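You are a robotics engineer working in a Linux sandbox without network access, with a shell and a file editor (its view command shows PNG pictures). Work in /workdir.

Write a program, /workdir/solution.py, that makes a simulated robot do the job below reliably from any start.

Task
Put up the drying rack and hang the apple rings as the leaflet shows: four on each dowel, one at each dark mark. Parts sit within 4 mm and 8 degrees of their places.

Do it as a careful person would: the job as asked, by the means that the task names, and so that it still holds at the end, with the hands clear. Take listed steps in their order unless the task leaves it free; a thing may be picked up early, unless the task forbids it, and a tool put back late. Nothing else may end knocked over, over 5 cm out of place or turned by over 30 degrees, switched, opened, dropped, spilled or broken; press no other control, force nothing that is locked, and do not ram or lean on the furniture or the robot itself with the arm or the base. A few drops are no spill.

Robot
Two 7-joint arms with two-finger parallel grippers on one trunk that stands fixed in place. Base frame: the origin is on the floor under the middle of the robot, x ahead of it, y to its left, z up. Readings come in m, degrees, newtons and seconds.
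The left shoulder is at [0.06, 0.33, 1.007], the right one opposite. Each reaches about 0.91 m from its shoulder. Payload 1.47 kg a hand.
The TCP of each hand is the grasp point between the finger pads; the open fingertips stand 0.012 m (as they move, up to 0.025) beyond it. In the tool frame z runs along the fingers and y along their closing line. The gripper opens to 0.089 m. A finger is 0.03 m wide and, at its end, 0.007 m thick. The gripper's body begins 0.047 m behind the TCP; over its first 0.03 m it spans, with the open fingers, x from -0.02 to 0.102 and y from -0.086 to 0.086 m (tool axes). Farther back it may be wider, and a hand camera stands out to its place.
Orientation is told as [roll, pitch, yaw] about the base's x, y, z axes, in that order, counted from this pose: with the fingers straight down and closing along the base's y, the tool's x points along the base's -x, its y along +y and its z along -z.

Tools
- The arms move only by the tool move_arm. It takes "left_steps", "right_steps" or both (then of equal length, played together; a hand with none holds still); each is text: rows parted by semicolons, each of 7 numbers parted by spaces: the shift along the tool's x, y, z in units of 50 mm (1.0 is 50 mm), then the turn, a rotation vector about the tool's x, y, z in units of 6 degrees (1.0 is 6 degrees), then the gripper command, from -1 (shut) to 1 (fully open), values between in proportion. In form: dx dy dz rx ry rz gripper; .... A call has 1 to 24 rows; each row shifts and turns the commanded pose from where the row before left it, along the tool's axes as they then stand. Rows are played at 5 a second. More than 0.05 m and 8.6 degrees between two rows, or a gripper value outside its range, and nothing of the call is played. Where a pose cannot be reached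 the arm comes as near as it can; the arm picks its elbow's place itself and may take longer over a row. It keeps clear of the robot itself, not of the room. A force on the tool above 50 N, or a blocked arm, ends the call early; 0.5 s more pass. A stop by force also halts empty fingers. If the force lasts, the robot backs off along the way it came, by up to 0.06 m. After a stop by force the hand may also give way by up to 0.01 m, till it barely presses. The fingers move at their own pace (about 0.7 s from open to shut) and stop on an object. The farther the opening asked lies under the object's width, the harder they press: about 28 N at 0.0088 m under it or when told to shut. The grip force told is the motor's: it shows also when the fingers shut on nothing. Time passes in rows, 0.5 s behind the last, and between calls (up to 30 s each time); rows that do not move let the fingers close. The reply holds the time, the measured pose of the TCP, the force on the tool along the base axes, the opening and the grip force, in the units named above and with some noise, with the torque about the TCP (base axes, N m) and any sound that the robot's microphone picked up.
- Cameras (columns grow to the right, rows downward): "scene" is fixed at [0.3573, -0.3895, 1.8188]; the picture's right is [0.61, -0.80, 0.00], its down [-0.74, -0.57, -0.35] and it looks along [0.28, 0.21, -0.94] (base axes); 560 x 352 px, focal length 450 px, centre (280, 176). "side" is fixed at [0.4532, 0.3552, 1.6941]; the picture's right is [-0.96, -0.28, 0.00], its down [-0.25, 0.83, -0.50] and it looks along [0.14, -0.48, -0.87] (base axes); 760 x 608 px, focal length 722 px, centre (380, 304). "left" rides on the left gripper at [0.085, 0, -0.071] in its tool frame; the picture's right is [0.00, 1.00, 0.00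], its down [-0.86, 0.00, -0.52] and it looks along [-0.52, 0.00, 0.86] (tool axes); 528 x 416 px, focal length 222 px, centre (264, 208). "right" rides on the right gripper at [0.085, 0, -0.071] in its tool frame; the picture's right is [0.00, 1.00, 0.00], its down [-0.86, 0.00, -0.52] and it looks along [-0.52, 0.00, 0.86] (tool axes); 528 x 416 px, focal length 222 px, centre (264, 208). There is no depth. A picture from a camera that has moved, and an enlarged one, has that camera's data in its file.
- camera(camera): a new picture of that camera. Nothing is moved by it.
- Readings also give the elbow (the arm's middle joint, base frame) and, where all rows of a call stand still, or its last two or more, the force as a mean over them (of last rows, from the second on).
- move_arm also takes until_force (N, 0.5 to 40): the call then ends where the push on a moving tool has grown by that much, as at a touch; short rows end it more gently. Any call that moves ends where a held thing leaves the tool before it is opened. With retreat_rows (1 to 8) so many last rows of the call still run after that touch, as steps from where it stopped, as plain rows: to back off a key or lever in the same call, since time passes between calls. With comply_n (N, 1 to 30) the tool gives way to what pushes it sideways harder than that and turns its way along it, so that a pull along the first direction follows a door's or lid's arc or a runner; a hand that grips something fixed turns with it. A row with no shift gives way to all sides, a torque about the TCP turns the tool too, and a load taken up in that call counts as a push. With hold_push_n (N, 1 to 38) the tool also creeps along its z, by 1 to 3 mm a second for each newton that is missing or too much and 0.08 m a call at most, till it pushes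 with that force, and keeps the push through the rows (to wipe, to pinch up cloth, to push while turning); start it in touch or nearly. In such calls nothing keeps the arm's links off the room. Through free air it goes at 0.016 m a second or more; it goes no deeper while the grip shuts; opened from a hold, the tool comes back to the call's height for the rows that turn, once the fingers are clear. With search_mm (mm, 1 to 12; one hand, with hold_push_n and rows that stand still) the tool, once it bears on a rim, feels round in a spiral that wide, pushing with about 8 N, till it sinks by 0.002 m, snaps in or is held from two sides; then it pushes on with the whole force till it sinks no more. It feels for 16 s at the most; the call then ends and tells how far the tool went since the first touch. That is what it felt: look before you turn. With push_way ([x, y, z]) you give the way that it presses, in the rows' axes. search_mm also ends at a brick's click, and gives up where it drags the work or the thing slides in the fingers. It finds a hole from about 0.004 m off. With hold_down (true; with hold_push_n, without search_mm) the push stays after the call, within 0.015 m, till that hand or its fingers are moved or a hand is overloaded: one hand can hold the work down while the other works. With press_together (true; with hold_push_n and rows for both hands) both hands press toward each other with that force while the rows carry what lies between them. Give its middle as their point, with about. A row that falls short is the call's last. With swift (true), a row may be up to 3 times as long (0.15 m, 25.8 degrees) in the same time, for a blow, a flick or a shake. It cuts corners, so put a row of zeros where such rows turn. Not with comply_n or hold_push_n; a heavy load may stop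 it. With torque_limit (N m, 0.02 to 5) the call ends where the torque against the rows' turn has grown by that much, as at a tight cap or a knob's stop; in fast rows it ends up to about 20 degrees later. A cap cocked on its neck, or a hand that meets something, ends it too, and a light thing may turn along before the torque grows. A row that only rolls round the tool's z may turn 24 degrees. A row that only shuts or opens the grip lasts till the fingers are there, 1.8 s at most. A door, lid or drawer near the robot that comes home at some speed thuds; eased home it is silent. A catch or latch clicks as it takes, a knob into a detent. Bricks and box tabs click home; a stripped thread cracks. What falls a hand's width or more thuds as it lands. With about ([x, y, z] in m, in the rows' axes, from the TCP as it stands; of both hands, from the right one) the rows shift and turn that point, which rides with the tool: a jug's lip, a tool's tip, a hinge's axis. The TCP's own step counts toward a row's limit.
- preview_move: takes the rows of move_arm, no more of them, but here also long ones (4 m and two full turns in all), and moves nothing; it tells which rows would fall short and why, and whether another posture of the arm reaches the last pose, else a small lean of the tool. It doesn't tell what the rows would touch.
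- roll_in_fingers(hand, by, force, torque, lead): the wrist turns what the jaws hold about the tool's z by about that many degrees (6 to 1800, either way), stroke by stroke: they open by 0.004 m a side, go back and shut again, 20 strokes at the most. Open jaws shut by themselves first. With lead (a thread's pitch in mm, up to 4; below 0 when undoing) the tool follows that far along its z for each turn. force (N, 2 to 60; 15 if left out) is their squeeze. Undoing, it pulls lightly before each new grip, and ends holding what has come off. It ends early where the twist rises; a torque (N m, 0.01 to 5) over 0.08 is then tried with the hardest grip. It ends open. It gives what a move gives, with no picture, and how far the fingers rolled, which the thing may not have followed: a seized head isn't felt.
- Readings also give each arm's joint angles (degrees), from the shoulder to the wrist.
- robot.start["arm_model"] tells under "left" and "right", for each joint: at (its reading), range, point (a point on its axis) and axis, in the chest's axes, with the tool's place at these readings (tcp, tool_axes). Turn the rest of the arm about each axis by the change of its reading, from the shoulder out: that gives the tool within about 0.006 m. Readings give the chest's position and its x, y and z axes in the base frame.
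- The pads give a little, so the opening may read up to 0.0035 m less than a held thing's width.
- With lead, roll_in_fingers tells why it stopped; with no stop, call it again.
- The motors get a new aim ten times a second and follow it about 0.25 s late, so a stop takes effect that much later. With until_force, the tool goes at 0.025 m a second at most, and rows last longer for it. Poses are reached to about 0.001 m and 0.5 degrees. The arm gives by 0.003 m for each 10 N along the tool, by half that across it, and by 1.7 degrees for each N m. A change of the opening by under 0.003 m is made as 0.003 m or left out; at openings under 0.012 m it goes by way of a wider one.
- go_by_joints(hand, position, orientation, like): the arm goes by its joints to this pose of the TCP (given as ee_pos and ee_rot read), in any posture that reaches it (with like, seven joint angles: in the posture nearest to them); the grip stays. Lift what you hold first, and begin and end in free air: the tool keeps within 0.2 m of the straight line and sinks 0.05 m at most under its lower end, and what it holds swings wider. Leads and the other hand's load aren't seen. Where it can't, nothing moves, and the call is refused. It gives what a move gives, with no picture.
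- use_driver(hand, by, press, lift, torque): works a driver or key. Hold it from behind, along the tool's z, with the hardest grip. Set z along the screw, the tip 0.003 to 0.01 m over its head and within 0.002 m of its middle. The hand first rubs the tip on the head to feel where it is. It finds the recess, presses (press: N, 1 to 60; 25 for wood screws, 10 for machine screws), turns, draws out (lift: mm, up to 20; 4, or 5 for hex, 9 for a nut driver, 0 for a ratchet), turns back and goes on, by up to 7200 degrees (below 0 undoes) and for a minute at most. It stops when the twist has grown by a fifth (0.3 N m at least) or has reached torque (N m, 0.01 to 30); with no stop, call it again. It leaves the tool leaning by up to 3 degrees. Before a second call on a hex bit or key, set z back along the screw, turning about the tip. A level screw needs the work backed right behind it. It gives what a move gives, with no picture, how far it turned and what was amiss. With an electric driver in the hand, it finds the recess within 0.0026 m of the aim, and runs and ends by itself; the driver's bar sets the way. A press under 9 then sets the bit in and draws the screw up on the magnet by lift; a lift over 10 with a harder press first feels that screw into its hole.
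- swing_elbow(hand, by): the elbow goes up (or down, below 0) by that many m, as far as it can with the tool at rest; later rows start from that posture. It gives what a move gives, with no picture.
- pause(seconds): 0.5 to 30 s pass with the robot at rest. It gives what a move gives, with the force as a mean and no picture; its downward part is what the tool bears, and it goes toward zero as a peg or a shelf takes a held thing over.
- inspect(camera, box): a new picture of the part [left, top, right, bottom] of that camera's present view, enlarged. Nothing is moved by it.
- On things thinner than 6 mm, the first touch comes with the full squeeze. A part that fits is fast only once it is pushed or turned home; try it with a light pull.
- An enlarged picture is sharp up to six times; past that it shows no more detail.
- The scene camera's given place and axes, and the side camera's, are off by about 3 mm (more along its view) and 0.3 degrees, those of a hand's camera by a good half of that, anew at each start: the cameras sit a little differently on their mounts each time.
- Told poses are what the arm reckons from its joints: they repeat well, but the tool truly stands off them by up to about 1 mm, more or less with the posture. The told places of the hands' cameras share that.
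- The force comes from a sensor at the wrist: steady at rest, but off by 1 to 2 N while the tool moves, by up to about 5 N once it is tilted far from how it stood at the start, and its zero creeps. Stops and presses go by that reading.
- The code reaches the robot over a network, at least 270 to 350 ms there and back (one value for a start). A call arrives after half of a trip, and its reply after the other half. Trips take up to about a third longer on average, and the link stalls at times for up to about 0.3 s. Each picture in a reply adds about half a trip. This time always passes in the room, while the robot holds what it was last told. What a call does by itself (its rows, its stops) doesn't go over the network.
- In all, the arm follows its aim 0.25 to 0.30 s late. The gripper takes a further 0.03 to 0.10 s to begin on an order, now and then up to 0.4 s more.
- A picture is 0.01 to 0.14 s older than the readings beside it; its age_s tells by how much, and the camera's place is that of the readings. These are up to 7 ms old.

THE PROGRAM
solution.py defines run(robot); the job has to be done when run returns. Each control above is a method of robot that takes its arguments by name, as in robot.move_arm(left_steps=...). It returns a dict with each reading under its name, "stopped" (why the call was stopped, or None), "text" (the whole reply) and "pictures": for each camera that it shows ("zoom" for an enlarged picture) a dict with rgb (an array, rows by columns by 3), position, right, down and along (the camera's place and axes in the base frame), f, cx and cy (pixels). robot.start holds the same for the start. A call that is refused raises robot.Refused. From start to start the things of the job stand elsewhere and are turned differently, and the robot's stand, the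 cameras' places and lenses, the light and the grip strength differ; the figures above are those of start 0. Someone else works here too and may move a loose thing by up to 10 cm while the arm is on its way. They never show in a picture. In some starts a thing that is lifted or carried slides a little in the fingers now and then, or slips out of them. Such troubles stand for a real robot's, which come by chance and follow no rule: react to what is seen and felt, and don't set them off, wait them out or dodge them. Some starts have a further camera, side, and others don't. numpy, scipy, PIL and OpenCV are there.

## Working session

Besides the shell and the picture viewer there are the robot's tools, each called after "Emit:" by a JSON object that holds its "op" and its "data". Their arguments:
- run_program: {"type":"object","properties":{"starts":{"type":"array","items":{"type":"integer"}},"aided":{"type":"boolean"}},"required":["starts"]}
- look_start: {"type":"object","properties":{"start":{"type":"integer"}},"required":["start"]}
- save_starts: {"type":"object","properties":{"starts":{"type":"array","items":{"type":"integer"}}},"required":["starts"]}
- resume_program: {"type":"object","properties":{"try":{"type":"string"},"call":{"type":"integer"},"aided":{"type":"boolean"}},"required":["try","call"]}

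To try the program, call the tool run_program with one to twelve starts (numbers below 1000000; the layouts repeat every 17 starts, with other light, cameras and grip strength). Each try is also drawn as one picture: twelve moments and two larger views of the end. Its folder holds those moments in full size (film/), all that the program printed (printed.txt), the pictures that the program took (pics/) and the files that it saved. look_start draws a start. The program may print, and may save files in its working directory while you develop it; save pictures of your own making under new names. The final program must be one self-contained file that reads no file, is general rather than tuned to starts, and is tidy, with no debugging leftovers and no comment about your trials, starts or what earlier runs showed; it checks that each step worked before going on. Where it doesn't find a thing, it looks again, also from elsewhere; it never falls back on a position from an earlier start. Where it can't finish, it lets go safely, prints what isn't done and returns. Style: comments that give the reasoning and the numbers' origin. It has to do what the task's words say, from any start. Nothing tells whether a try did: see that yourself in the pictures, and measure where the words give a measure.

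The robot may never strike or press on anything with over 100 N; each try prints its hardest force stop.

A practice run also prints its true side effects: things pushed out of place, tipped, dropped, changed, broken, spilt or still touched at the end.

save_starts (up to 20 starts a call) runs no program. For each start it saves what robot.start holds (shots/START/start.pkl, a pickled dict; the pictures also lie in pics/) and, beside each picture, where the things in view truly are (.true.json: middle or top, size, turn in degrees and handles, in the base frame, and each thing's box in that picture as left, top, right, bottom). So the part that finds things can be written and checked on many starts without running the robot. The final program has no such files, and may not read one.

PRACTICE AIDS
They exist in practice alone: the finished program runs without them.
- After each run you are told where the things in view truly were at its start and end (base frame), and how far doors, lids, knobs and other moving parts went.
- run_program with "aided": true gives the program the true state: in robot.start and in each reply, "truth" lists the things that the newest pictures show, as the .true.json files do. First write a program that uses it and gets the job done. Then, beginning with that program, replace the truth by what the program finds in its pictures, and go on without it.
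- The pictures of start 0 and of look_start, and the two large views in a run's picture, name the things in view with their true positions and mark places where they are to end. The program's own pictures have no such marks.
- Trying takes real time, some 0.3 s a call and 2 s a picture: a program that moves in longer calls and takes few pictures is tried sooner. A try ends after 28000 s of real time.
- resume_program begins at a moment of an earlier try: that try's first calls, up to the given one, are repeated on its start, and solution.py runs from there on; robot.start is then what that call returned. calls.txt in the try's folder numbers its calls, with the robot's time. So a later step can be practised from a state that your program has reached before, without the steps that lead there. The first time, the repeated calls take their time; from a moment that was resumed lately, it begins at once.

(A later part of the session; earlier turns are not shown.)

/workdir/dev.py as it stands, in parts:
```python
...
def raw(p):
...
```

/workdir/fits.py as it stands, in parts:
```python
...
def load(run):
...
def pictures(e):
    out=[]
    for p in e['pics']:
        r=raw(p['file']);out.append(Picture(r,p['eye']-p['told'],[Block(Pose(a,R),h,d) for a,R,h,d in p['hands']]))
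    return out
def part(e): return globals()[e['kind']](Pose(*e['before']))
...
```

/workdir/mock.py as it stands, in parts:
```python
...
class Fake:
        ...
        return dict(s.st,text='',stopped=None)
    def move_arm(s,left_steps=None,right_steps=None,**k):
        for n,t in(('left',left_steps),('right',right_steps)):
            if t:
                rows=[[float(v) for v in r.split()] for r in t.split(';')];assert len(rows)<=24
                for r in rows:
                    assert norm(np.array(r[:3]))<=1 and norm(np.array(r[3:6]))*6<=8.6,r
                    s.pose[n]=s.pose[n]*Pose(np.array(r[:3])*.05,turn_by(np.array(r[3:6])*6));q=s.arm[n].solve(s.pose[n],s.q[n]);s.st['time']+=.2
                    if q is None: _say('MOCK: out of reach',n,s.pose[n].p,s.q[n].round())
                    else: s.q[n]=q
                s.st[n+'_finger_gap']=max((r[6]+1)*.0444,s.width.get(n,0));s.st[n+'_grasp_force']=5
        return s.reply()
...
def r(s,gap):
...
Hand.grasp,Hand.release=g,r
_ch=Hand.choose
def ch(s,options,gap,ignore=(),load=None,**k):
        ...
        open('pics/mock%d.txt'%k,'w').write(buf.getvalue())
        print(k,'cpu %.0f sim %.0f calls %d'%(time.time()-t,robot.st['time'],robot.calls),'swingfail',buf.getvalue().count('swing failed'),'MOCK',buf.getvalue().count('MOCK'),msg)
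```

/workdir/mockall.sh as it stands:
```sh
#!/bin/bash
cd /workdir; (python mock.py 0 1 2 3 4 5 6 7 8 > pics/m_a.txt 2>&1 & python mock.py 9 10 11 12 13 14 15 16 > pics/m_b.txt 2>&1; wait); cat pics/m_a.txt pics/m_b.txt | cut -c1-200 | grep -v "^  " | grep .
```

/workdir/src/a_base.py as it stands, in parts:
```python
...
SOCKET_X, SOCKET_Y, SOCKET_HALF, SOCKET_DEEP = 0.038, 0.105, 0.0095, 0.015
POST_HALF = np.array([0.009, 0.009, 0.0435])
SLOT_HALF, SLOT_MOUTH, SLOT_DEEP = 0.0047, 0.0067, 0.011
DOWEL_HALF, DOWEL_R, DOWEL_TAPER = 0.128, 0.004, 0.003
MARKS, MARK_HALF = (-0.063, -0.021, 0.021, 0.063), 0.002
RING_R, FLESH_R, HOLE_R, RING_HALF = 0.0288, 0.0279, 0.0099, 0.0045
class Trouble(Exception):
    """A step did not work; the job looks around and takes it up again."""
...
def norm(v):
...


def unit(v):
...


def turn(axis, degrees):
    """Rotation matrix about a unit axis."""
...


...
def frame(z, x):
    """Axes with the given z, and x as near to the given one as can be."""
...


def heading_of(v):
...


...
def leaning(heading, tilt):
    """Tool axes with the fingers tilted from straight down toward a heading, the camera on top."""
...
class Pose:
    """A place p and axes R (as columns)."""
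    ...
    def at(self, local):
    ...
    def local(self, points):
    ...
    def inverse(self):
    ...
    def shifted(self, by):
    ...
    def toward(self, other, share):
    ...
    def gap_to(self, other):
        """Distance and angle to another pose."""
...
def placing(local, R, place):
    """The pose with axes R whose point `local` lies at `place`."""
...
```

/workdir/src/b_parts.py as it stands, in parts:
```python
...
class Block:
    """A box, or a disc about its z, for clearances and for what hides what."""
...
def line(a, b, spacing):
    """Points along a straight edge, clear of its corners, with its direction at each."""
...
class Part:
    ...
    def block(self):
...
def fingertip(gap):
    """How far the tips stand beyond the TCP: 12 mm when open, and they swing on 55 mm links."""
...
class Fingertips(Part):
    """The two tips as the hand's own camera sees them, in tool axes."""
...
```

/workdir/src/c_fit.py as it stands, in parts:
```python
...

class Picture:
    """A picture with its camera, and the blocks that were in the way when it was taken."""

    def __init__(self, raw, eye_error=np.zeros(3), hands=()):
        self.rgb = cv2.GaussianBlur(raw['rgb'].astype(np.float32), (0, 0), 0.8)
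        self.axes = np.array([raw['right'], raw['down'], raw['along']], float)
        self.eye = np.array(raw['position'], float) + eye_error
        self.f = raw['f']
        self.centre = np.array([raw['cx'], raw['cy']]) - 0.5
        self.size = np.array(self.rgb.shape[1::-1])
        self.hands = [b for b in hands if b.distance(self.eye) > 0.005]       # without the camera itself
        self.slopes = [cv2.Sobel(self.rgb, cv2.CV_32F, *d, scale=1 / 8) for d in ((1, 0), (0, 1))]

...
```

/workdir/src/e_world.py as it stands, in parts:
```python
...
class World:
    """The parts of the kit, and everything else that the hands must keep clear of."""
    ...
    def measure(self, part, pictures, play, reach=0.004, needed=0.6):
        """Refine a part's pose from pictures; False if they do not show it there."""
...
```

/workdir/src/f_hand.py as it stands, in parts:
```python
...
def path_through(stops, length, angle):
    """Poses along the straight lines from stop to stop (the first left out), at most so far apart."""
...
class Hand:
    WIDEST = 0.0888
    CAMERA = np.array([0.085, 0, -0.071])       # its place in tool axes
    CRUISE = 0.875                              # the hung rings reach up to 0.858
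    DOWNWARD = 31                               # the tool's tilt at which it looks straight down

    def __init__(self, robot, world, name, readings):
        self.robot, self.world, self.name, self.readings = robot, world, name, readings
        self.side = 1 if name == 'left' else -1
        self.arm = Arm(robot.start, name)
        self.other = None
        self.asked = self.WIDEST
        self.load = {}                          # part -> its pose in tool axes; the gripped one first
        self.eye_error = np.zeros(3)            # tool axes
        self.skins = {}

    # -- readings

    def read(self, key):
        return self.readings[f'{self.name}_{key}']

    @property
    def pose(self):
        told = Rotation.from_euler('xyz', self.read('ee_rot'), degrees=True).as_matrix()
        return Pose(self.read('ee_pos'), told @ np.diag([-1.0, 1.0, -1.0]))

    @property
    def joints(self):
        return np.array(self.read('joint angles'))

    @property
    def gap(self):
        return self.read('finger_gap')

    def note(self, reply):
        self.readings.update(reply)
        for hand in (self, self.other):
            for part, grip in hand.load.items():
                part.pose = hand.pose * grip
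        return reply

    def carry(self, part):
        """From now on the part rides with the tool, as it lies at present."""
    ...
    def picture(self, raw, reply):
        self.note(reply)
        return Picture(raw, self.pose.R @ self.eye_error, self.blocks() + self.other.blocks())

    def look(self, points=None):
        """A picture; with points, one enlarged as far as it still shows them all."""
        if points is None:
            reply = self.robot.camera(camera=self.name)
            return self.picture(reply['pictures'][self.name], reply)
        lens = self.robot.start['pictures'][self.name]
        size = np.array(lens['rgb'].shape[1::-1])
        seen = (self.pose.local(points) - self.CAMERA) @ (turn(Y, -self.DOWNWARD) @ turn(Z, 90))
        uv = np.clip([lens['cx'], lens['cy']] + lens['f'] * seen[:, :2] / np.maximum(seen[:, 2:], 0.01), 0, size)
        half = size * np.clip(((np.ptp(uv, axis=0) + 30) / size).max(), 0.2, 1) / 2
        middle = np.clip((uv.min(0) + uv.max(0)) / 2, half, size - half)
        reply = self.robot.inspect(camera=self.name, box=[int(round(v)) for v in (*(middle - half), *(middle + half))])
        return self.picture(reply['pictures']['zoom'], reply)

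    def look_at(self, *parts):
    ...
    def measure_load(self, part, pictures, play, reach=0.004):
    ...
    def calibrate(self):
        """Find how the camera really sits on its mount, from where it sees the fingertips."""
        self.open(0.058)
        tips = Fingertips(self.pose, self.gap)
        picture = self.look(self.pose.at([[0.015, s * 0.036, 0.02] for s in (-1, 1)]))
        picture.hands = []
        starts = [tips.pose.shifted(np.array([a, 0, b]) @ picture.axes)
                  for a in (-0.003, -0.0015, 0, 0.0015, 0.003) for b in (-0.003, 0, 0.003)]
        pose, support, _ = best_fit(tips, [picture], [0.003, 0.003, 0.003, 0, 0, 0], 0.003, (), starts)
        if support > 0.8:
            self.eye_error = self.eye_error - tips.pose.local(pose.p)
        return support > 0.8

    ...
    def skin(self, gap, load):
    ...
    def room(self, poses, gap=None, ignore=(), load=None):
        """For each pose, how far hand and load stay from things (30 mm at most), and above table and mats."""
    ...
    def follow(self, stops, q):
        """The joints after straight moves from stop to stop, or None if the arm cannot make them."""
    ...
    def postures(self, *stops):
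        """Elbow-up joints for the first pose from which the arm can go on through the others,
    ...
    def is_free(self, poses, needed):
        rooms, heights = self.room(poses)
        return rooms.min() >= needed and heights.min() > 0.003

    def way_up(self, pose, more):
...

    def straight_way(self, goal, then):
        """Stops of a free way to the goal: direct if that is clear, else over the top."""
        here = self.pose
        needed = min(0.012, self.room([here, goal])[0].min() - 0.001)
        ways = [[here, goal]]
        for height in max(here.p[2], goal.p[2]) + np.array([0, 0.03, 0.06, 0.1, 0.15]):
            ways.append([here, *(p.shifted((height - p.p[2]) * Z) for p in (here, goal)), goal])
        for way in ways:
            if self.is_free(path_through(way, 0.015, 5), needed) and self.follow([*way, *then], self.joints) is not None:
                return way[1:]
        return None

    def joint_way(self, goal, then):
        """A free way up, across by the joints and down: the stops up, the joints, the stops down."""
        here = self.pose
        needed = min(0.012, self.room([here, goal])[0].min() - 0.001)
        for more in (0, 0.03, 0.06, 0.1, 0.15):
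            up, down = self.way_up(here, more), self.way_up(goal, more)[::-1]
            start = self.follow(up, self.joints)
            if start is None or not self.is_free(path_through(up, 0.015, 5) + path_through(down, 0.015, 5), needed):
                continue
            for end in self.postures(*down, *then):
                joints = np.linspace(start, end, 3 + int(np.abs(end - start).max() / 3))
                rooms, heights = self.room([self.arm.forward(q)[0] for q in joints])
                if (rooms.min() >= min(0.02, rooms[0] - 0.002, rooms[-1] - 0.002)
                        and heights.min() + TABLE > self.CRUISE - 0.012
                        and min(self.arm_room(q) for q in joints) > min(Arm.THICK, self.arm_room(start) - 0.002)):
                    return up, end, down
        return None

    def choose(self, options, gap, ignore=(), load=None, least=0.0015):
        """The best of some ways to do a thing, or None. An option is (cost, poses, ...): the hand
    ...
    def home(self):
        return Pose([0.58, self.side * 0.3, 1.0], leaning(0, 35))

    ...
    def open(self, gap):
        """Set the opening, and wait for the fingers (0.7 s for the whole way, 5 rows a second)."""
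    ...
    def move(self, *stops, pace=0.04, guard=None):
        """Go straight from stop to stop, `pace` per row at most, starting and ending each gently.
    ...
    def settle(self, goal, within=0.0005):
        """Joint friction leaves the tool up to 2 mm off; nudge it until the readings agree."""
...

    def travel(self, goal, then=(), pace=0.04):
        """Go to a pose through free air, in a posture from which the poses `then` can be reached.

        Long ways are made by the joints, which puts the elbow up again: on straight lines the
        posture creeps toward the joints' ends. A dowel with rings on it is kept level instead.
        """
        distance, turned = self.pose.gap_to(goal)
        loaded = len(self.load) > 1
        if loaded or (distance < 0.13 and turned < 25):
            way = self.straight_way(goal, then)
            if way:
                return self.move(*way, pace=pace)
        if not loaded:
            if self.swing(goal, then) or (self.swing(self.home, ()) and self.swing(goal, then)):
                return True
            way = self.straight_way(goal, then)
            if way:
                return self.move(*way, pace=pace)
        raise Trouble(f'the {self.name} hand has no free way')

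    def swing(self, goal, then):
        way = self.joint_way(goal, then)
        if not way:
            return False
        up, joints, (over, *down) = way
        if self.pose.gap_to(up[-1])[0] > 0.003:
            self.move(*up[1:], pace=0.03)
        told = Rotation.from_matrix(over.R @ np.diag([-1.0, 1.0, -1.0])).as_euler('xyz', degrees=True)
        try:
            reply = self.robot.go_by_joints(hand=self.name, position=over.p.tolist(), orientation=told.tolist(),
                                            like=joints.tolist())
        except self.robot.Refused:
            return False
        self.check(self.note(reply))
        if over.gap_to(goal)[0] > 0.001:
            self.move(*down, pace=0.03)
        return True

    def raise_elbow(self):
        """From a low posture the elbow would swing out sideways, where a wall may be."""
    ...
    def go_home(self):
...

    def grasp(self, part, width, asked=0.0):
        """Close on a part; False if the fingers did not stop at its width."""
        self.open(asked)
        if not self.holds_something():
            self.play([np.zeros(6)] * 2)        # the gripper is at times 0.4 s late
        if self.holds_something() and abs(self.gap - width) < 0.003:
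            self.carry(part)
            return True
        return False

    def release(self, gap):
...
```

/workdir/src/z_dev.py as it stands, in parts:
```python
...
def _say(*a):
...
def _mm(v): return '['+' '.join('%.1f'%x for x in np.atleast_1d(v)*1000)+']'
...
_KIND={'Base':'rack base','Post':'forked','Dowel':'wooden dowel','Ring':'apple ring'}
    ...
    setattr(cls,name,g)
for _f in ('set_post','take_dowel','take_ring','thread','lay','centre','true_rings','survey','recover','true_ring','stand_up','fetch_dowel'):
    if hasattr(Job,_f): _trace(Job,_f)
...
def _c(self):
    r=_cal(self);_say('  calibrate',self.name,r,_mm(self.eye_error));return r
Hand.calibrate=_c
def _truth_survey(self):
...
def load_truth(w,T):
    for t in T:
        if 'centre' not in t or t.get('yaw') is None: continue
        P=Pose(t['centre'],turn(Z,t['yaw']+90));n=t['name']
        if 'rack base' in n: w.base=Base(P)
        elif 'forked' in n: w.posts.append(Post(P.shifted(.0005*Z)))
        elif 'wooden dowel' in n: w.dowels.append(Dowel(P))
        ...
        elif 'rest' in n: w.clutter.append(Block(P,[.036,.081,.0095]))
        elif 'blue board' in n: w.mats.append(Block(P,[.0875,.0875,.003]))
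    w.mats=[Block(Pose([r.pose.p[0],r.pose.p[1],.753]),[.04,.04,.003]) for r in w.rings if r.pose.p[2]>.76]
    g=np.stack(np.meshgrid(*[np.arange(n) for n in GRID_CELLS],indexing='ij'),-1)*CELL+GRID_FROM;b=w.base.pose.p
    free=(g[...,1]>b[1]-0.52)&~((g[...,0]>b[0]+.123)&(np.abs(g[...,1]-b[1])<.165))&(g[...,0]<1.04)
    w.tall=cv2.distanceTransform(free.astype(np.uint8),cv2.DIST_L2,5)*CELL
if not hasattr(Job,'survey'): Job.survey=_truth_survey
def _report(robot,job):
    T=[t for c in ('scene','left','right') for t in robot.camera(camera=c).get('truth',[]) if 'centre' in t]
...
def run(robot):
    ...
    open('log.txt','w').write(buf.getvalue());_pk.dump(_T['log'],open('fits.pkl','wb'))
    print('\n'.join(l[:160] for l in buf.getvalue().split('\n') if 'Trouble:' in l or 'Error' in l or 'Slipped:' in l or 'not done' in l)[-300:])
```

```bash
cd /workdir && python - <<'E'
s=open('src/c_fit.py').read()
s=s.replace("def __init__(self, raw, eye_error=np.zeros(3), hands=()):","def __init__(self, raw, camera, hands=()):")
s=s.replace('''        self.axes = np.array([raw['right'], raw['down'], raw['along']], float)
        self.eye = np.array(raw['position'], float) + eye_error
''','''        self.eye, self.axes = camera.p, camera.R.T
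''')
s=s.replace('''class Picture:''','''def told_camera(raw):
    return Pose(raw['position'], frame(raw['along'], np.array(raw['right'])))


class Picture:''')
open('src/c_fit.py','w').write(s)

s=open('src/f_hand.py').read()
s=s.replace('''    CAMERA = np.array([0.085, 0, -0.071])       # its place in tool axes
''','')
s=s.replace("    DOWNWARD = 31                               # the tool's tilt at which it looks straight down","    DOWNWARD = 31                               # the tool's tilt at which the camera looks straight down")
s=s.replace('''        self.eye_error = np.zeros(3)            # tool axes
''','''        self.mount = self.pose.inverse() * told_camera(robot.start['pictures'][name])
''')
s=s.replace("Picture(raw, self.pose.R @ self.eye_error, ","Picture(raw, self.pose * self.mount, ")
s=s.replace("seen = (self.pose.local(points) - self.CAMERA) @ (turn(Y, -self.DOWNWARD) @ turn(Z, 90))","seen = (self.pose * self.mount).local(points)")
s=s.replace('''        tips = Fingertips(self.pose, self.gap)
        picture = self.look(self.pose.at([[0.015, s * 0.036, 0.02] for s in (-1, 1)]))
''','''        picture = self.look(self.pose.at([[0.015, s * 0.036, 0.02] for s in (-1, 1)]))
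        tips = Fingertips(self.pose, self.gap)
''').replace("self.eye_error = self.eye_error - tips.pose.local(pose.p)","self.mount = self.mount.shifted(-tips.pose.local(pose.p))")
a=s.index("    def straight_way");b=s.index("    def joint_way")
s=s[:a]+'''    def low_way(self, goal, then):
        """Stops of a free way to the goal on straight lines: direct, else level and round what
        stands between, else as little higher as need be. It never bends toward the table's edge."""
        here = self.pose
        needed = min(0.008, self.room([here, goal])[0].min() - 0.001)
        aside = unit(np.cross(Z, goal.p - here.p + 1e-6 * X))

        def ways():
            yield [here, goal]
            for height in max(here.p[2], goal.p[2]) + np.array([0, 0.015, 0.04, 0.07, 0.1, 0.15]):
                up, over = (p.shifted((height - p.p[2]) * Z) for p in (here, goal))
                yield [here, up, over, goal]
                for by, sign, share in itertools.product((0.025, 0.05, 0.09), (1, -1), (0.5, 0.15, 0.85)):
                    bend = up.toward(over, share).shifted(sign * by * aside)
                    if bend.p[0] >= min(here.p[0], goal.p[0]):
                        yield [here, up, bend, over, goal]
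        for way in ways():
            if self.is_free(path_through(way, 0.012, 5), needed) and self.follow([*way, *then], self.joints) is not None:
                return way[1:]
        return None

'''+s[b:]
s=s.replace('''        rooms, heights = self.room(poses)
        return rooms.min() >= needed and heights.min() > 0.003
''','''        for start in range(3):      # every third pose first, so that a blocked way is soon dropped
            rooms, heights = self.room(poses[start::3])
            if np.any(rooms < needed) or np.any(heights < 0.003):
                return False
        return True
''')
a=s.index("    def travel(self");b=s.index("    def swing(self")
s=s[:a]+'''    def travel(self, goal, then=(), pace=0.04):
        """Go to a pose through free air, in a posture from which the poses `then` can be reached.

        A load is carried low, so that it would not fall far. The empty hand makes long ways over
        the top and by the joints, which puts the elbow up again: on straight lines the posture
        creeps toward the joints' ends.
        """
        distance, turned = self.pose.gap_to(goal)
        direct = self.load or (distance < 0.13 and turned < 25)
        way = self.low_way(goal, then) if direct else None
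        if not way and (self.swing(goal, then) or (not self.load and self.swing(self.home, ()) and self.swing(goal, then))):
            return
        way = way or self.low_way(goal, then)
        if not way:
            raise Trouble(f'the {self.name} hand has no free way')
        self.move(*way, pace=pace)

'''+s[b:]
s=s.replace('''        way = self.joint_way(goal, then)
        if not way:''','''        way = self.joint_way(goal, then) if len(self.load) < 2 else None        # hung rings must stay level
        if not way:''')
open('src/f_hand.py','w').write(s)
E
cat > src/g_job.py <<'E'
# ---------------------------------------------------------------- the job

def up_and_near(along, roll):
    """The direction square to a level axis, rolled from straight up toward the robot."""
    near = unit(np.cross(along, Z))
    near *= -np.sign(near[0])
    return np.cos(np.radians(roll)) * unit(Z - along * along[2]) + np.sin(np.radians(roll)) * near


def pointing(axis, way):
    return axis if axis @ way >= 0 else -axis


class Job:
    HANG = HOLE_R - DOWEL_R         # how far a ring's middle hangs under the dowel's axis
    GRIP_DEEP = 0.028               # length of dowel between the pads while it is threaded
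    GRIP_SHORT = 0.0115             # ... and when centred: it stands 14 mm out of the post
    LEAN, ROLL = 20, 70             # of the hand that holds a dowel, see end_grip
    RAISED = SLOT_DEEP - DOWEL_R + RING_R + 0.004       # above its bed, a ring passes the post by 4 mm
    RING_OPEN = 2 * RING_R + 0.012
    RING_SHUT = 0.055               # 3 mm under its width a ring is held with 2 to 5 N; 7 N would dent it

    def __init__(self, robot):
        self.robot, self.world = robot, World()
        readings = dict(robot.start)
        self.left, self.right = self.hands = [Hand(robot, self.world, n, readings) for n in ('left', 'right')]
        self.left.other, self.right.other = self.right, self.left
        self.seated = {}            # (row, side) -> post
        self.dowel_of = {}          # row -> dowel
        self.hung = {}              # dowel -> its rings
        self.trued = set()          # rows

    def hand_on(self, side):
        return self.left if side > 0 else self.right

    def do(self):
        for hand in self.hands:
            hand.raise_elbow()
        for hand in self.hands:
            hand.travel(Pose([0.6, hand.side * 0.3 - 0.05, 1.03], leaning(0, 35)))
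            hand.calibrate()
        self.survey()
        for _ in range(12):
            try:
                while self.step():
                    pass
                return
            except Trouble as trouble:
                self.recover(trouble)

    def step(self):
        """Do the next thing in the leaflet's order; False if nothing is left."""
        for side, row in itertools.product((1, -1), repeat=2):
            if (row, side) not in self.seated:
                self.set_post(row, side)
                return True
        for row in (1, -1):
            if row not in self.trued:
                self.work_on_row(row, self.hand_on(-row))
                return True
        return False

    def work_on_row(self, row, holder):
        dowel, threader = self.dowel_of.get(row), holder.other
        rings = len(self.hung.get(dowel, ()))
        if dowel in holder.load:
            if rings == len(MARKS):
                self.lay(holder, row)
            else:
                if not threader.load:
                    self.take_ring(threader, row, MARKS[rings])
                self.thread(threader, row, MARKS[rings])
        elif rings < len(MARKS) or not dowel.fitted:
            self.take_dowel(holder, row)
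        else:
            self.true_row(holder, row)

    def find_base_again(self, pictures):
        if not self.world.measure(self.world.base, pictures, [0.003, 0.003, 0.0005, 0, 0, 1]):
            raise Trouble('the base is not where it was')

    # -- posts

    def post_grips(self, post):
        """Pads on the two slotted faces, 13 mm under the top; tilted, the arm reaches the far sockets."""
        heading = heading_of(pointing(post.pose.R[:, 0], X))
        top = post.pose.at(POST_HALF[2] * Z)
        for tilt in (35, 42, 28, 50):
            grip = placing([-0.003, 0, 0.012], leaning(heading, tilt), top - 0.013 * Z)
            yield abs(tilt - 35) / 5, [grip.shifted(0.06 * Z), grip]

    def seated_tool(self, grip, seat):
        """The tool's pose when the post that it holds so is in its seat, with the hand on the near side."""
        tools = [seat * Pose(np.zeros(3), turn(Z, a)) * grip.inverse() for a in (0, 180)]
        return max(tools, key=lambda tool: tool.R[:, 2] @ seat.R[:, 0])

    def set_post(self, row, side):
        hand = next((h for h in self.hands if h.load), None) or self.take_post(row, side)
        self.insert(hand, row, side)

    def take_post(self, row, side):
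        world, hand = self.world, self.hand_on(side)
        seat = world.base.seat(row, side)
        options = []
        for post in world.posts:
            for cost, stops in ([] if post.fitted else self.post_grips(post)):
                tool = self.seated_tool(stops[1].inverse() * post.pose, seat)
                if hand.postures(*stops, tool.shifted(0.03 * Z), tool):
                    # The inner post first: it would stand in the way of the outer one.
                    aside = side * world.base.pose.local(post.pose.p)[1]
                    options.append((cost + 100 * (aside < 0) + 50 * abs(aside), stops, post, tool))
        choice = hand.choose(options, 0.028)
        if not choice:
            raise Trouble('no post can be taken')
        _, (above, grip), post, tool = choice
        hand.other.make_way()
        hand.open(0.028)
        hand.travel(above, then=[grip, tool.shifted(0.03 * Z), tool])
        before = post.pose
        if not world.measure(post, [hand.look_at(post)], [0.003, 0.003, 0.0005, 0, 0, 4]):
            raise Trouble('the post is not where it was')
        grip = post.pose * before.inverse() * grip
        hand.move(grip.shifted(0.025 * Z))
        if not hand.move(grip, guard=4):
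            raise Trouble('the hand met something on its way to the post')
        hand.settle(grip, 0.001)
        # The pads draw the post to their middle and square it.
        lying = hand.pose.inverse() * post.pose
        post.pose = hand.pose * Pose(lying.p * [1, 0, 1], frame(lying.R[:, 2] * [1, 0, 1], lying.R[:, 0] * [1, 0, 1]))
        if not hand.grasp(post, 2 * POST_HALF[0]):
            raise Trouble('the post was missed')
        hand.move(hand.pose.shifted(0.012 * Z), pace=0.01)
        return hand

    def insert(self, hand, row, side):
        world, post = self.world, hand.held

        def tool(height):
            return self.seated_tool(hand.load[post], world.base.seat(row, side)).shifted(height * Z)
        hand.travel(tool(SOCKET_DEEP + 0.012), then=[tool(0)], pace=0.02)
        for _ in range(3):
            seat = world.base.seat(row, side)
            picture = hand.look(np.vstack([post.block().skin(0.05), seat.at([[0.05, -0.05, -0.03], [-0.03, 0.05, -0.03]])]))
            if not hand.measure_load(post, [picture], [0.002, 0.0003, 0.001, 0.2, 2, 0.2]):
                raise Trouble('the post sits badly in the fingers')
            self.find_base_again([picture])
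            hand.move(tool(SOCKET_DEEP + 0.005), pace=0.01)
            hand.settle(tool(SOCKET_DEEP + 0.005))
            hand.move(tool(-0.006), pace=0.003, guard=5)
            if post.pose.p[2] - seat.p[2] < SOCKET_DEEP / 2:
                break
            hand.move(tool(SOCKET_DEEP + 0.012), pace=0.01)
        else:
            raise Trouble('the post does not go in')
        hand.release(0.028)
        post.pose = world.base.seat(row, side)
        post.fitted, self.seated[row, side] = True, post
        hand.move(hand.pose.shifted(0.06 * Z), pace=0.02)
        if not world.measure(post, [hand.look_at(post)], [0.001, 0.001, 0.001, 1, 1, 2]):
            raise Trouble('the post is not in its socket')

    # -- dowels

    def end_grip(self, dowel_pose, side, deep, roll, sunk=0.002):
        """The tool's pose with the last `deep` of the dowel's end on that side between the pads.

        The hand leans away from the rings, to leave room for the other one and for the posts.
        Rolled toward the robot, its pads lie above and below the dowel: they then bear the rings'
        lever by pressure, while friction alone lets the dowel sag at about 0.07 N m (four rings).
        """
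        inward = pointing(dowel_pose.R[:, 1], -side * Y)
        out = up_and_near(inward, roll)
        R = frame(np.sin(np.radians(self.LEAN)) * inward - np.cos(np.radians(self.LEAN)) * out, inward)
        corner = dowel_pose.p + (deep - DOWEL_HALF) * inward - sunk * out
        return placing([0.015, 0, fingertip(2 * DOWEL_R)], R, corner)

    def over_bed(self, holder, row, height):
        """A dowel's place over its forks, still 16 mm toward the holder, whose pads cover that much too much of it."""
        return self.world.base.bed(row) * Pose([0, holder.side * (self.GRIP_DEEP - self.GRIP_SHORT), height])

    def holding_at(self, holder, grip, place, roll=ROLL):
        """The pose of a hand that holds a dowel so and has it at a place, rolled toward the robot."""
        along = pointing(grip.R[:, 1], X)
        inward = pointing(place.R[:, 1], -holder.side * Y)
        return placing(grip.p, frame(inward, up_and_near(inward, roll)) @ frame(along, -Z).T, place.p)

    def take_dowel(self, holder, row):
        world = self.world

        def grips(dowel):
            for roll, sunk in itertools.product((0, 10, 20, 30), (0.002, 0.0005)):
                grip = self.end_grip(dowel.pose, holder.side, self.GRIP_DEEP, roll, sunk)
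                yield abs(roll - 10) / 10 + (sunk < 0.002) * 2 - 100 * dowel.pose.p[0], [grip.shifted(0.06 * Z), grip], dowel
        choice = holder.choose([o for d in world.dowels if not d.fitted for o in grips(d)], 0.018, world.dowels)
        if not choice:
            raise Trouble('no dowel can be taken')
        _, (above, grip), dowel = choice
        holder.other.make_way()
        holder.open(0.018)
        holder.travel(above, then=[grip, *self.dowel_way(holder, grip.inverse() * dowel.pose, row)])
        before = dowel.pose
        if not world.measure(dowel, [holder.look_at(dowel)], [0.003, 0.003, 0.0005, 0, 0, 1]):
            raise Trouble('the dowel is not where it was')
        grip = dowel.pose * before.inverse() * grip
        holder.move(grip.shifted(0.02 * Z))
        holder.settle(grip.shifted(0.02 * Z), 0.001)
        if not holder.move(grip, guard=4):
            raise Trouble('the hand met something on its way to the dowel')
        holder.settle(grip, 0.0007)
        if not holder.grasp(dowel, 2 * DOWEL_R):
            raise Trouble('the dowel was missed')
        self.dowel_of[row], self.hung[dowel] = dowel, []
        holder.move(holder.pose.shifted(0.025 * Z), pace=0.012)
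        stops = self.dowel_way(holder, holder.load[dowel], row)
        for i, stop in enumerate(stops[:-1]):
            holder.travel(stop, then=stops[i + 1:], pace=0.02)

    def dowel_way(self, holder, grip, row):
        """Low to the rack, up in front of the near posts, over them to its own, and down."""
        before = self.over_bed(holder, -1, 0) * Pose(-0.03 * X)
        return [self.holding_at(holder, grip, before.shifted(-0.03 * Z), 25),
                self.holding_at(holder, grip, before.shifted(0.025 * Z)),
                *(self.holding_at(holder, grip, self.over_bed(holder, row, h)) for h in (self.RAISED, 0))]

    def present(self, holder, row, pictures=()):
        """See how the dowel sits in the fingers, where it can slide and swing, and hold it level over its forks."""
        dowel = holder.held
        if not holder.measure_load(dowel, [holder.look_at(dowel), *pictures], [0.003, 0.003, 0.003, 1.5, 0, 1.5], 0.006):
            raise Trouble('the dowel sits badly in the fingers')
        station = self.holding_at(holder, holder.load[dowel], self.over_bed(holder, row, self.RAISED))
        if norm(dowel.pose.at([[0, s * DOWEL_HALF, 0] for s in (-1, 1)])
                - (station * holder.load[dowel]).at([[0, s * DOWEL_HALF, 0] for s in (-1, 1)])).max() > 0.0015:
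            holder.travel(station, pace=0.008)

    # -- rings

    def ring_grips(self, hand, ring):
        """Across the ring, with the pads' lowest corner just past its middle and 1.5 mm above its
        underside. The steep tilt lets the dowel pass the camera later on."""
        up = pointing(ring.pose.R[:, 2], Z)
        for heading, tilt, sunk in itertools.product(range(-75, 76, 15), (57, 52, 46), (0.003, 0.001)):
            R = frame(up, X) @ leaning(heading, tilt)
            ahead = unit(R[:, 2] - up * (R[:, 2] @ up))
            grip = placing([-0.015, 0, fingertip(2 * RING_R)], R, ring.pose.p + 0.0015 * ahead - sunk * up)
            yield abs(heading + 15 * hand.side) / 20 + (57 - tilt) / 3 + 4 * (sunk < 0.003), [grip.shifted(0.06 * Z), grip]

    def take_ring(self, hand, row, mark):
        world = self.world
        loose = sorted((r for r in world.rings if not r.fitted),
                       key=lambda r: (hand.side * world.base.pose.local(r.pose.p)[1] < 0,
                                      norm(r.pose.p - self.turning_place(hand))))
        for ring in loose:
            choice = hand.choose(self.ring_grips(hand, ring), self.RING_OPEN, [ring])
            if choice:
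                break
        else:
            raise Trouble('no ring can be taken')
        hand.open(self.RING_OPEN)
        above, grip = choice[1]
        held = grip.inverse() * ring.pose
        hand.travel(above, then=[grip, self.ring_level(hand, held), *self.threading(hand, ring, held, row, mark)])
        if not world.measure(ring, [hand.look_at(ring)], [0.003, 0.003, 0.001, 4, 4, 0]):
            raise Trouble('the ring is not where it was')
        choice = hand.choose([o for o in self.ring_grips(hand, ring) if o[1][0].gap_to(hand.pose)[1] < 20], self.RING_OPEN, [ring])
        if not choice:
            raise Trouble('the ring cannot be taken')
        grip = choice[1][1]
        hand.move(grip.shifted(0.02 * Z))
        hand.settle(grip.shifted(0.02 * Z), 0.001)
        hand.move(grip, guard=3)
        if hand.pose.gap_to(grip)[0] > 0.003:
            raise Trouble('the hand met something on its way to the ring')
        ring.pose.p = hand.pose.at(hand.pose.local(ring.pose.p) * [1, 0, 1])        # the pads centre it
        if not hand.grasp(ring, 2 * RING_R - 0.001, self.RING_SHUT):
            raise Trouble('the ring was missed')
        hand.move(hand.pose.shifted(0.02 * Z), pace=0.01)
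        held = hand.load[ring]
        hand.travel(self.ring_level(hand, held), then=self.threading(hand, ring, held, row, mark), pace=0.025)

    def turning_place(self, hand):
        """Where a ring is turned upright: beside the rack, low, and far from the table's edge."""
        return self.world.base.pose.at([0, hand.side * 0.21, 0.045])

    def ring_level(self, hand, held):
        heading = heading_of(self.world.base.pose.R[:, 0]) - 15 * hand.side
        R = turn(Z, heading) @ frame(pointing(held.R[:, 2], X), Z).T
        return placing(held.p, R, self.turning_place(hand) - 0.018 * Z)

    def threading(self, hand, ring, held, row, mark):
        """The stops by which a ring, held so, is slid over the free tip to a mark (counted toward that tip)."""
        dowel = self.dowel_of[row]
        out = pointing(dowel.pose.R[:, 1], hand.side * Y)
        axis = pointing(held.R[:, 2], X)
        options = []
        for roll, skew in itertools.product((0, 15, 30, 45), (0, 4, 8, 12)):
            # Skewing the ring a little takes the camera off the dowel's line.
            R = frame(out, up_and_near(out, roll)) @ frame(turn(Y, -skew) @ axis, -Z).T
            # The top of the hole is where it will hang.
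            at_mark = placing(held.p, R, dowel.pose.p + (mark + HOLE_R * np.sin(np.radians(skew))) * out)
            options.append((abs(roll - 15) / 15 + skew / 2,
                            [placing(held.p, R, self.turning_place(hand)), at_mark.shifted((DOWEL_HALF + 0.025 - mark) * out),
                             at_mark, at_mark.shifted(-(self.HANG - 0.001) * Z)]))
        choice = hand.choose(options, self.RING_OPEN, [ring], load={})
        if not choice:
            raise Trouble('the ring cannot be brought to the dowel')
        return choice[1]

    def thread(self, hand, row, mark):
        holder, ring, dowel = hand.other, hand.held, self.dowel_of[row]
        stops = self.threading(hand, ring, hand.load[ring], row, mark)
        if hand.pose.gap_to(stops[1])[1] > 30:
            hand.travel(stops[0], then=stops[1:], pace=0.025)
        hand.travel(stops[1], then=stops[2:], pace=0.02)
        picture = hand.look_at(ring)
        if not hand.measure_load(ring, [picture], [0.002, 0.002, 0.002, 5, 5, 0]):
            raise Trouble('the ring sits badly in the fingers')
        self.present(holder, row)
        _, before_tip, at_mark, lowered = self.threading(hand, ring, hand.load[ring], row, mark)
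        hand.settle(before_tip, 0.001)
        hand.move(at_mark, pace=0.018)
        hand.settle(at_mark, 0.0007)
        hand.move(lowered, pace=0.004)
        hand.release(self.RING_OPEN)
        out = pointing(dowel.pose.R[:, 1], hand.side * Y)
        ring.pose = Pose(dowel.pose.p + mark * out - self.HANG * Z, frame(out, Z))
        ring.fitted = True
        holder.carry(ring)
        self.hung[dowel].append(ring)
        hand.move(hand.pose.shifted(0.06 * unit(-hand.pose.R[:, 2] + out * (hand.pose.R[:, 2] @ out))), pace=0.02)
        picture = hand.look_at(ring, dowel)
        if not holder.measure_load(ring, [picture], [0.001, 0.001, 0.003, 4, 2, 0]):
            raise Trouble('the ring does not hang on the dowel')
        self.present(holder, row, [picture])

    # -- laying and truing

    def overlook(self, hand):
        """Bring a hand's camera over the rack."""
        base = self.world.base.pose
        for near, aside in ((0, 0.02), (0.03, 0.05), (0.06, 0.1)):
            R = leaning(heading_of(base.R[:, 0]), hand.DOWNWARD + 8)
            goal = placing(hand.mount.p, R, base.at([-0.02 - near, hand.side * aside, 0.31]))
            if hand.postures(goal):
                if hand.pose.gap_to(goal)[0] > 0.005:
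                    hand.travel(goal)
                return
        raise Trouble('the rack cannot be looked at')

    def lay(self, holder, row):
        world, viewer, dowel = self.world, holder.other, holder.held

        def tool(height):
            return self.holding_at(holder, holder.load[dowel], self.over_bed(holder, row, height))
        self.overlook(viewer)
        picture = viewer.look_at(world.base, dowel)
        self.find_base_again([picture])
        self.present(holder, row, [picture])
        holder.move(tool(0.013), pace=0.008)
        holder.settle(tool(0.013))
        holder.move(tool(0.0005), pace=0.002, guard=3)
        if abs(dowel.pose.p[2] - world.base.bed(row).p[2]) > 0.003:
            raise Trouble('the dowel does not go into the forks')
        holder.release(0.018)
        dowel.fitted = True
        holder.move(holder.pose.shifted(0.04 * holder.side * world.base.pose.R[:, 1]), pace=0.015)

    def true_row(self, holder, row):
        viewer = holder.other
        for _ in range(3):
            self.inspect_row(viewer, row)
            if abs(self.shift_of(row)) < 0.0012:
                break
            self.centre(holder, row)
        holder.go_home()
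        self.trued.add(row)

    def inspect_row(self, viewer, row):
        world, dowel = self.world, self.dowel_of[row]
        self.overlook(viewer)
        pictures = [viewer.look_at(world.base, dowel)]
        self.find_base_again(pictures)
        bed = world.base.bed(row)
        dowel.pose = bed * Pose(self.shift_of(row) * Y)
        if not world.measure(dowel, pictures, [0.001, 0.004, 0.0003, 0, 0, 0.5], 0.006):
            raise Trouble('the dowel is not in the forks')
        for ring in self.hung[dowel]:
            ring.pose = Pose(dowel.pose.at([0, dowel.pose.local(ring.pose.p)[1], -self.HANG]), frame(bed.R[:, 1], Z))
            if not world.measure(ring, pictures, [0.0003, 0.001, 0.004, 4, 1, 0], 0.006):
                raise Trouble('a ring is not on the dowel')

    def shift_of(self, row):
        return self.world.base.bed(row).local(self.dowel_of[row].pose.p)[1]

    def centre(self, hand, row):
        """Take the dowel by its very end and carry it the rest of the way. Slid instead, it would
        drag the loose posts askew."""
        dowel, along = self.dowel_of[row], self.world.base.pose.R[:, 1]
        shift = self.shift_of(row)
        # 1 mm high, so that the closing fingers lift the dowel rather than press on the post.
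        grip = self.end_grip(dowel.pose, hand.side, self.GRIP_SHORT, self.ROLL, 0.004).shifted(0.001 * Z)
        aside = grip.shifted(0.025 * hand.side * along)
        hand.travel(aside, then=[grip])
        hand.settle(aside)
        hand.move(grip, pace=0.004, guard=3)
        hand.settle(grip)
        if not hand.grasp(dowel, 2 * DOWEL_R):
            raise Trouble('the dowel was missed')
        for ring in self.hung[dowel]:
            hand.carry(ring)
        centred = grip.shifted(-shift * along)
        hand.move(grip.shifted(0.002 * Z), centred.shifted(0.002 * Z), pace=0.004)
        hand.settle(centred.shifted(0.002 * Z))
        hand.move(centred.shifted(-0.0005 * Z), pace=0.002, guard=3)
        hand.release(0.018)
        hand.move(hand.pose.shifted(0.03 * hand.side * along), pace=0.015)


def run(robot):
    Job(robot).do()

E
python - <<'E'
s=open('/workdir/src/f_hand.py').read()
s=s.replace('''    def note(self, reply):''','''    @property
    def held(self):
        return next(iter(self.load), None)

    def note(self, reply):''')
s=s.replace('''    def grasp(self, part''','''    def make_way(self):
        """Leave the middle of the table to the other hand."""
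        if self.side * (self.pose.p[1] - self.world.base.pose.p[1]) < 0.2 or self.pose.p[2] < 0.97:
            self.go_home()

    def grasp(self, part''')
s=s.replace("return Pose([0.58, self.side * 0.3, 1.0], leaning(0, 35))","return Pose([0.55, self.side * 0.32 - 0.06, 1.03], leaning(0, 35))")
open('/workdir/src/f_hand.py','w').write(s)
s=open('/workdir/src/z_dev.py').read()
s=s.replace("r,_mm(self.eye_error))","r,_mm(self.mount.p))")
s=s.replace("for _f in ('set_post','take_dowel','take_ring','thread','lay','centre','true_rings','survey','recover','true_ring','stand_up','fetch_dowel'):","for _f in ('take_post','insert','take_dowel','take_ring','thread','lay','centre','survey','recover','true_ring','stand_up','fetch_dowel'):")
s=s.replace("    w.mats=[Block(Pose([r.pose.p[0],r.pose.p[1],.753]),[.04,.04,.003]) for r in w.rings if r.pose.p[2]>.76]\n","    w.mats=[Block(Pose([r.pose.p[0],r.pose.p[1],.753]),[.04,.04,.003]) for r in w.rings if r.pose.p[2]>.76]\n    w.rings=[r for r in w.rings if r.pose.p[2]>.7]\n")
s=s.replace("def _report(","""def _skip(self,trouble):
    # statistics only: leave the lost part out and go on
    import traceback
    _say('TROUBLE',trouble,[f.name+':%d'%f.lineno for f in traceback.extract_tb(trouble.__traceback__)][2:])
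    w=self.world
    if not isinstance(trouble,Slipped):
        for h in self.hands: h.look()
        raise trouble
    h=trouble.hand;part=h.held;_say('  lost',type(part).__name__,'at',_mm(part.pose.p),'gap',h.gap)
    lost=list(h.load);h.load={};h.open(.058)
    for l in(w.posts,w.rings,w.dowels):
        for p in lost:
            if p in l: l.remove(p)
    h.move(h.pose.shifted(.08*Z));T={}
    for x,y in((.5,.26),(.6,.15)):
        h.travel(Pose([x,h.side*y-0.07,1.03],leaning(0,35)))
        for t in h.look().truth: T[t['name'],tuple(t.get('centre',[0]))]=t
    for t in T.values():
        if _KIND[type(part).__name__] in t['name']: _say('   now',t['name'],_mm(t['centre']),t['yaw'],t['tilt'])
    if isinstance(part,Post):
        k=next((row,side) for side,row in itertools.product((1,-1),repeat=2) if (row,side) not in self.seated);self.seated[k]=part
    elif isinstance(part,Ring):
        for row,d in self.dowel_of.items():
            if d in h.other.load and part not in self.hung[d]: self.hung[d].append(part)
    else: self.trued.add(1 if 1 not in self.trued else -1)
if not hasattr(Job,'recover'): Job.recover=_skip
def _report(""")
s=s.replace("if 'Trouble:' in l or","if 'TROUBLE' in l or")
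open('/workdir/src/z_dev.py','w').write(s)
s=open('/workdir/mock.py').read()
s=s.replace("Hand.calibrate=","def _rec(s,t): raise t\nJob.recover=_rec\nHand.calibrate=")
s=s.replace("    def move_arm(s,left_steps=None,right_steps=None,**k):","    def move_arm(s,left_steps=None,right_steps=None,**k):")
s=s.replace("_ch=Hand.choose","""_lw=Hand.low_way
def lw(s,goal,then):
    w=_lw(s,goal,then)
    if s.load: _say('   low_way',type(s.held).__name__,None if w is None else ('stops %d rise %.0f'%(len(w),1e3*(max(p.p[2] for p in w)-max(s.pose.p[2],goal.p[2])))))
    return w
Hand.low_way=lw
_ch=Hand.choose""")
s=s.replace("'MOCK',buf","'rise',sorted(int(l.split()[-1]) for l in buf.getvalue().split('\\n') if 'rise' in l and not l.endswith(' 0')),'noway',sum('low_way' in l and 'None' in l for l in buf.getvalue().split('\\n')),'MOCK',buf")
open('/workdir/mock.py','w').write(s)
s=open('/workdir/fits.py').read()
s=s.replace("out.append(Picture(r,p['eye']-p['told'],","out.append(Picture(r,Pose(p['eye'],p['axes'].T),")
open('/workdir/fits.py','w').write(s)
E
./mockall.sh
```

```text
0 cpu 18 sim 498 calls 231 swingfail 5 rise [] noway 0 MOCK 0 ok
1 cpu 5 sim 120 calls 59 swingfail 2 rise [] noway 0 MOCK 0 Traceback (most recent call last):
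Trouble: the right hand has no free way
2 cpu 5 sim 120 calls 59 swingfail 2 rise [] noway 0 MOCK 0 Traceback (most recent call last):
Trouble: the right hand has no free way
3 cpu 5 sim 115 calls 57 swingfail 2 rise [] noway 0 MOCK 0 Traceback (most recent call last):
Trouble: the right hand has no free way
4 cpu 5 sim 121 calls 59 swingfail 2 rise [] noway 0 MOCK 0 Traceback (most recent call last):
Trouble: the right hand has no free way
5 cpu 6 sim 121 calls 59 swingfail 2 rise [] noway 0 MOCK 0 Traceback (most recent call last):
Trouble: the right hand has no free way
6 cpu 5 sim 119 calls 58 swingfail 2 rise [] noway 0 MOCK 0 Traceback (most recent call last):
Trouble: the right hand has no free way
7 cpu 5 sim 118 calls 58 swingfail 2 rise [] noway 0 MOCK 0 Traceback (most recent call last):
Trouble: the right hand has no free way
8 cpu 5 sim 118 calls 58 swingfail 2 rise [] noway 0 MOCK 0 Traceback (most recent call last):
Trouble: the right hand has no free way
9 cpu 6 sim 119 calls 58 swingfail 2 rise [] noway 0 MOCK 0 Traceback (most recent call last):
Trouble: the right hand has no free way
10 cpu 5 sim 119 calls 58 swingfail 2 rise [] noway 0 MOCK 0 Traceback (most recent call last):
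Trouble: the right hand has no free way
11 cpu 5 sim 118 calls 58 swingfail 2 rise [] noway 0 MOCK 0 Traceback (most recent call last):
Trouble: the right hand has no free way
12 cpu 5 sim 121 calls 60 swingfail 2 rise [] noway 0 MOCK 0 Traceback (most recent call last):
Trouble: the right hand has no free way
13 cpu 5 sim 117 calls 58 swingfail 2 rise [] noway 0 MOCK 0 Traceback (most recent call last):
Trouble: the right hand has no free way
14 cpu 5 sim 120 calls 58 swingfail 2 rise [] noway 0 MOCK 0 Traceback (most recent call last):
Trouble: the right hand has no free way
15 cpu 5 sim 117 calls 58 swingfail 2 rise [] noway 0 MOCK 0 Traceback (most recent call last):
Trouble: the right hand has no free way
16 cpu 5 sim 120 calls 59 swingfail 2 rise [] noway 0 MOCK 0 Traceback (most recent call last):
Trouble: the right hand has no free way
```

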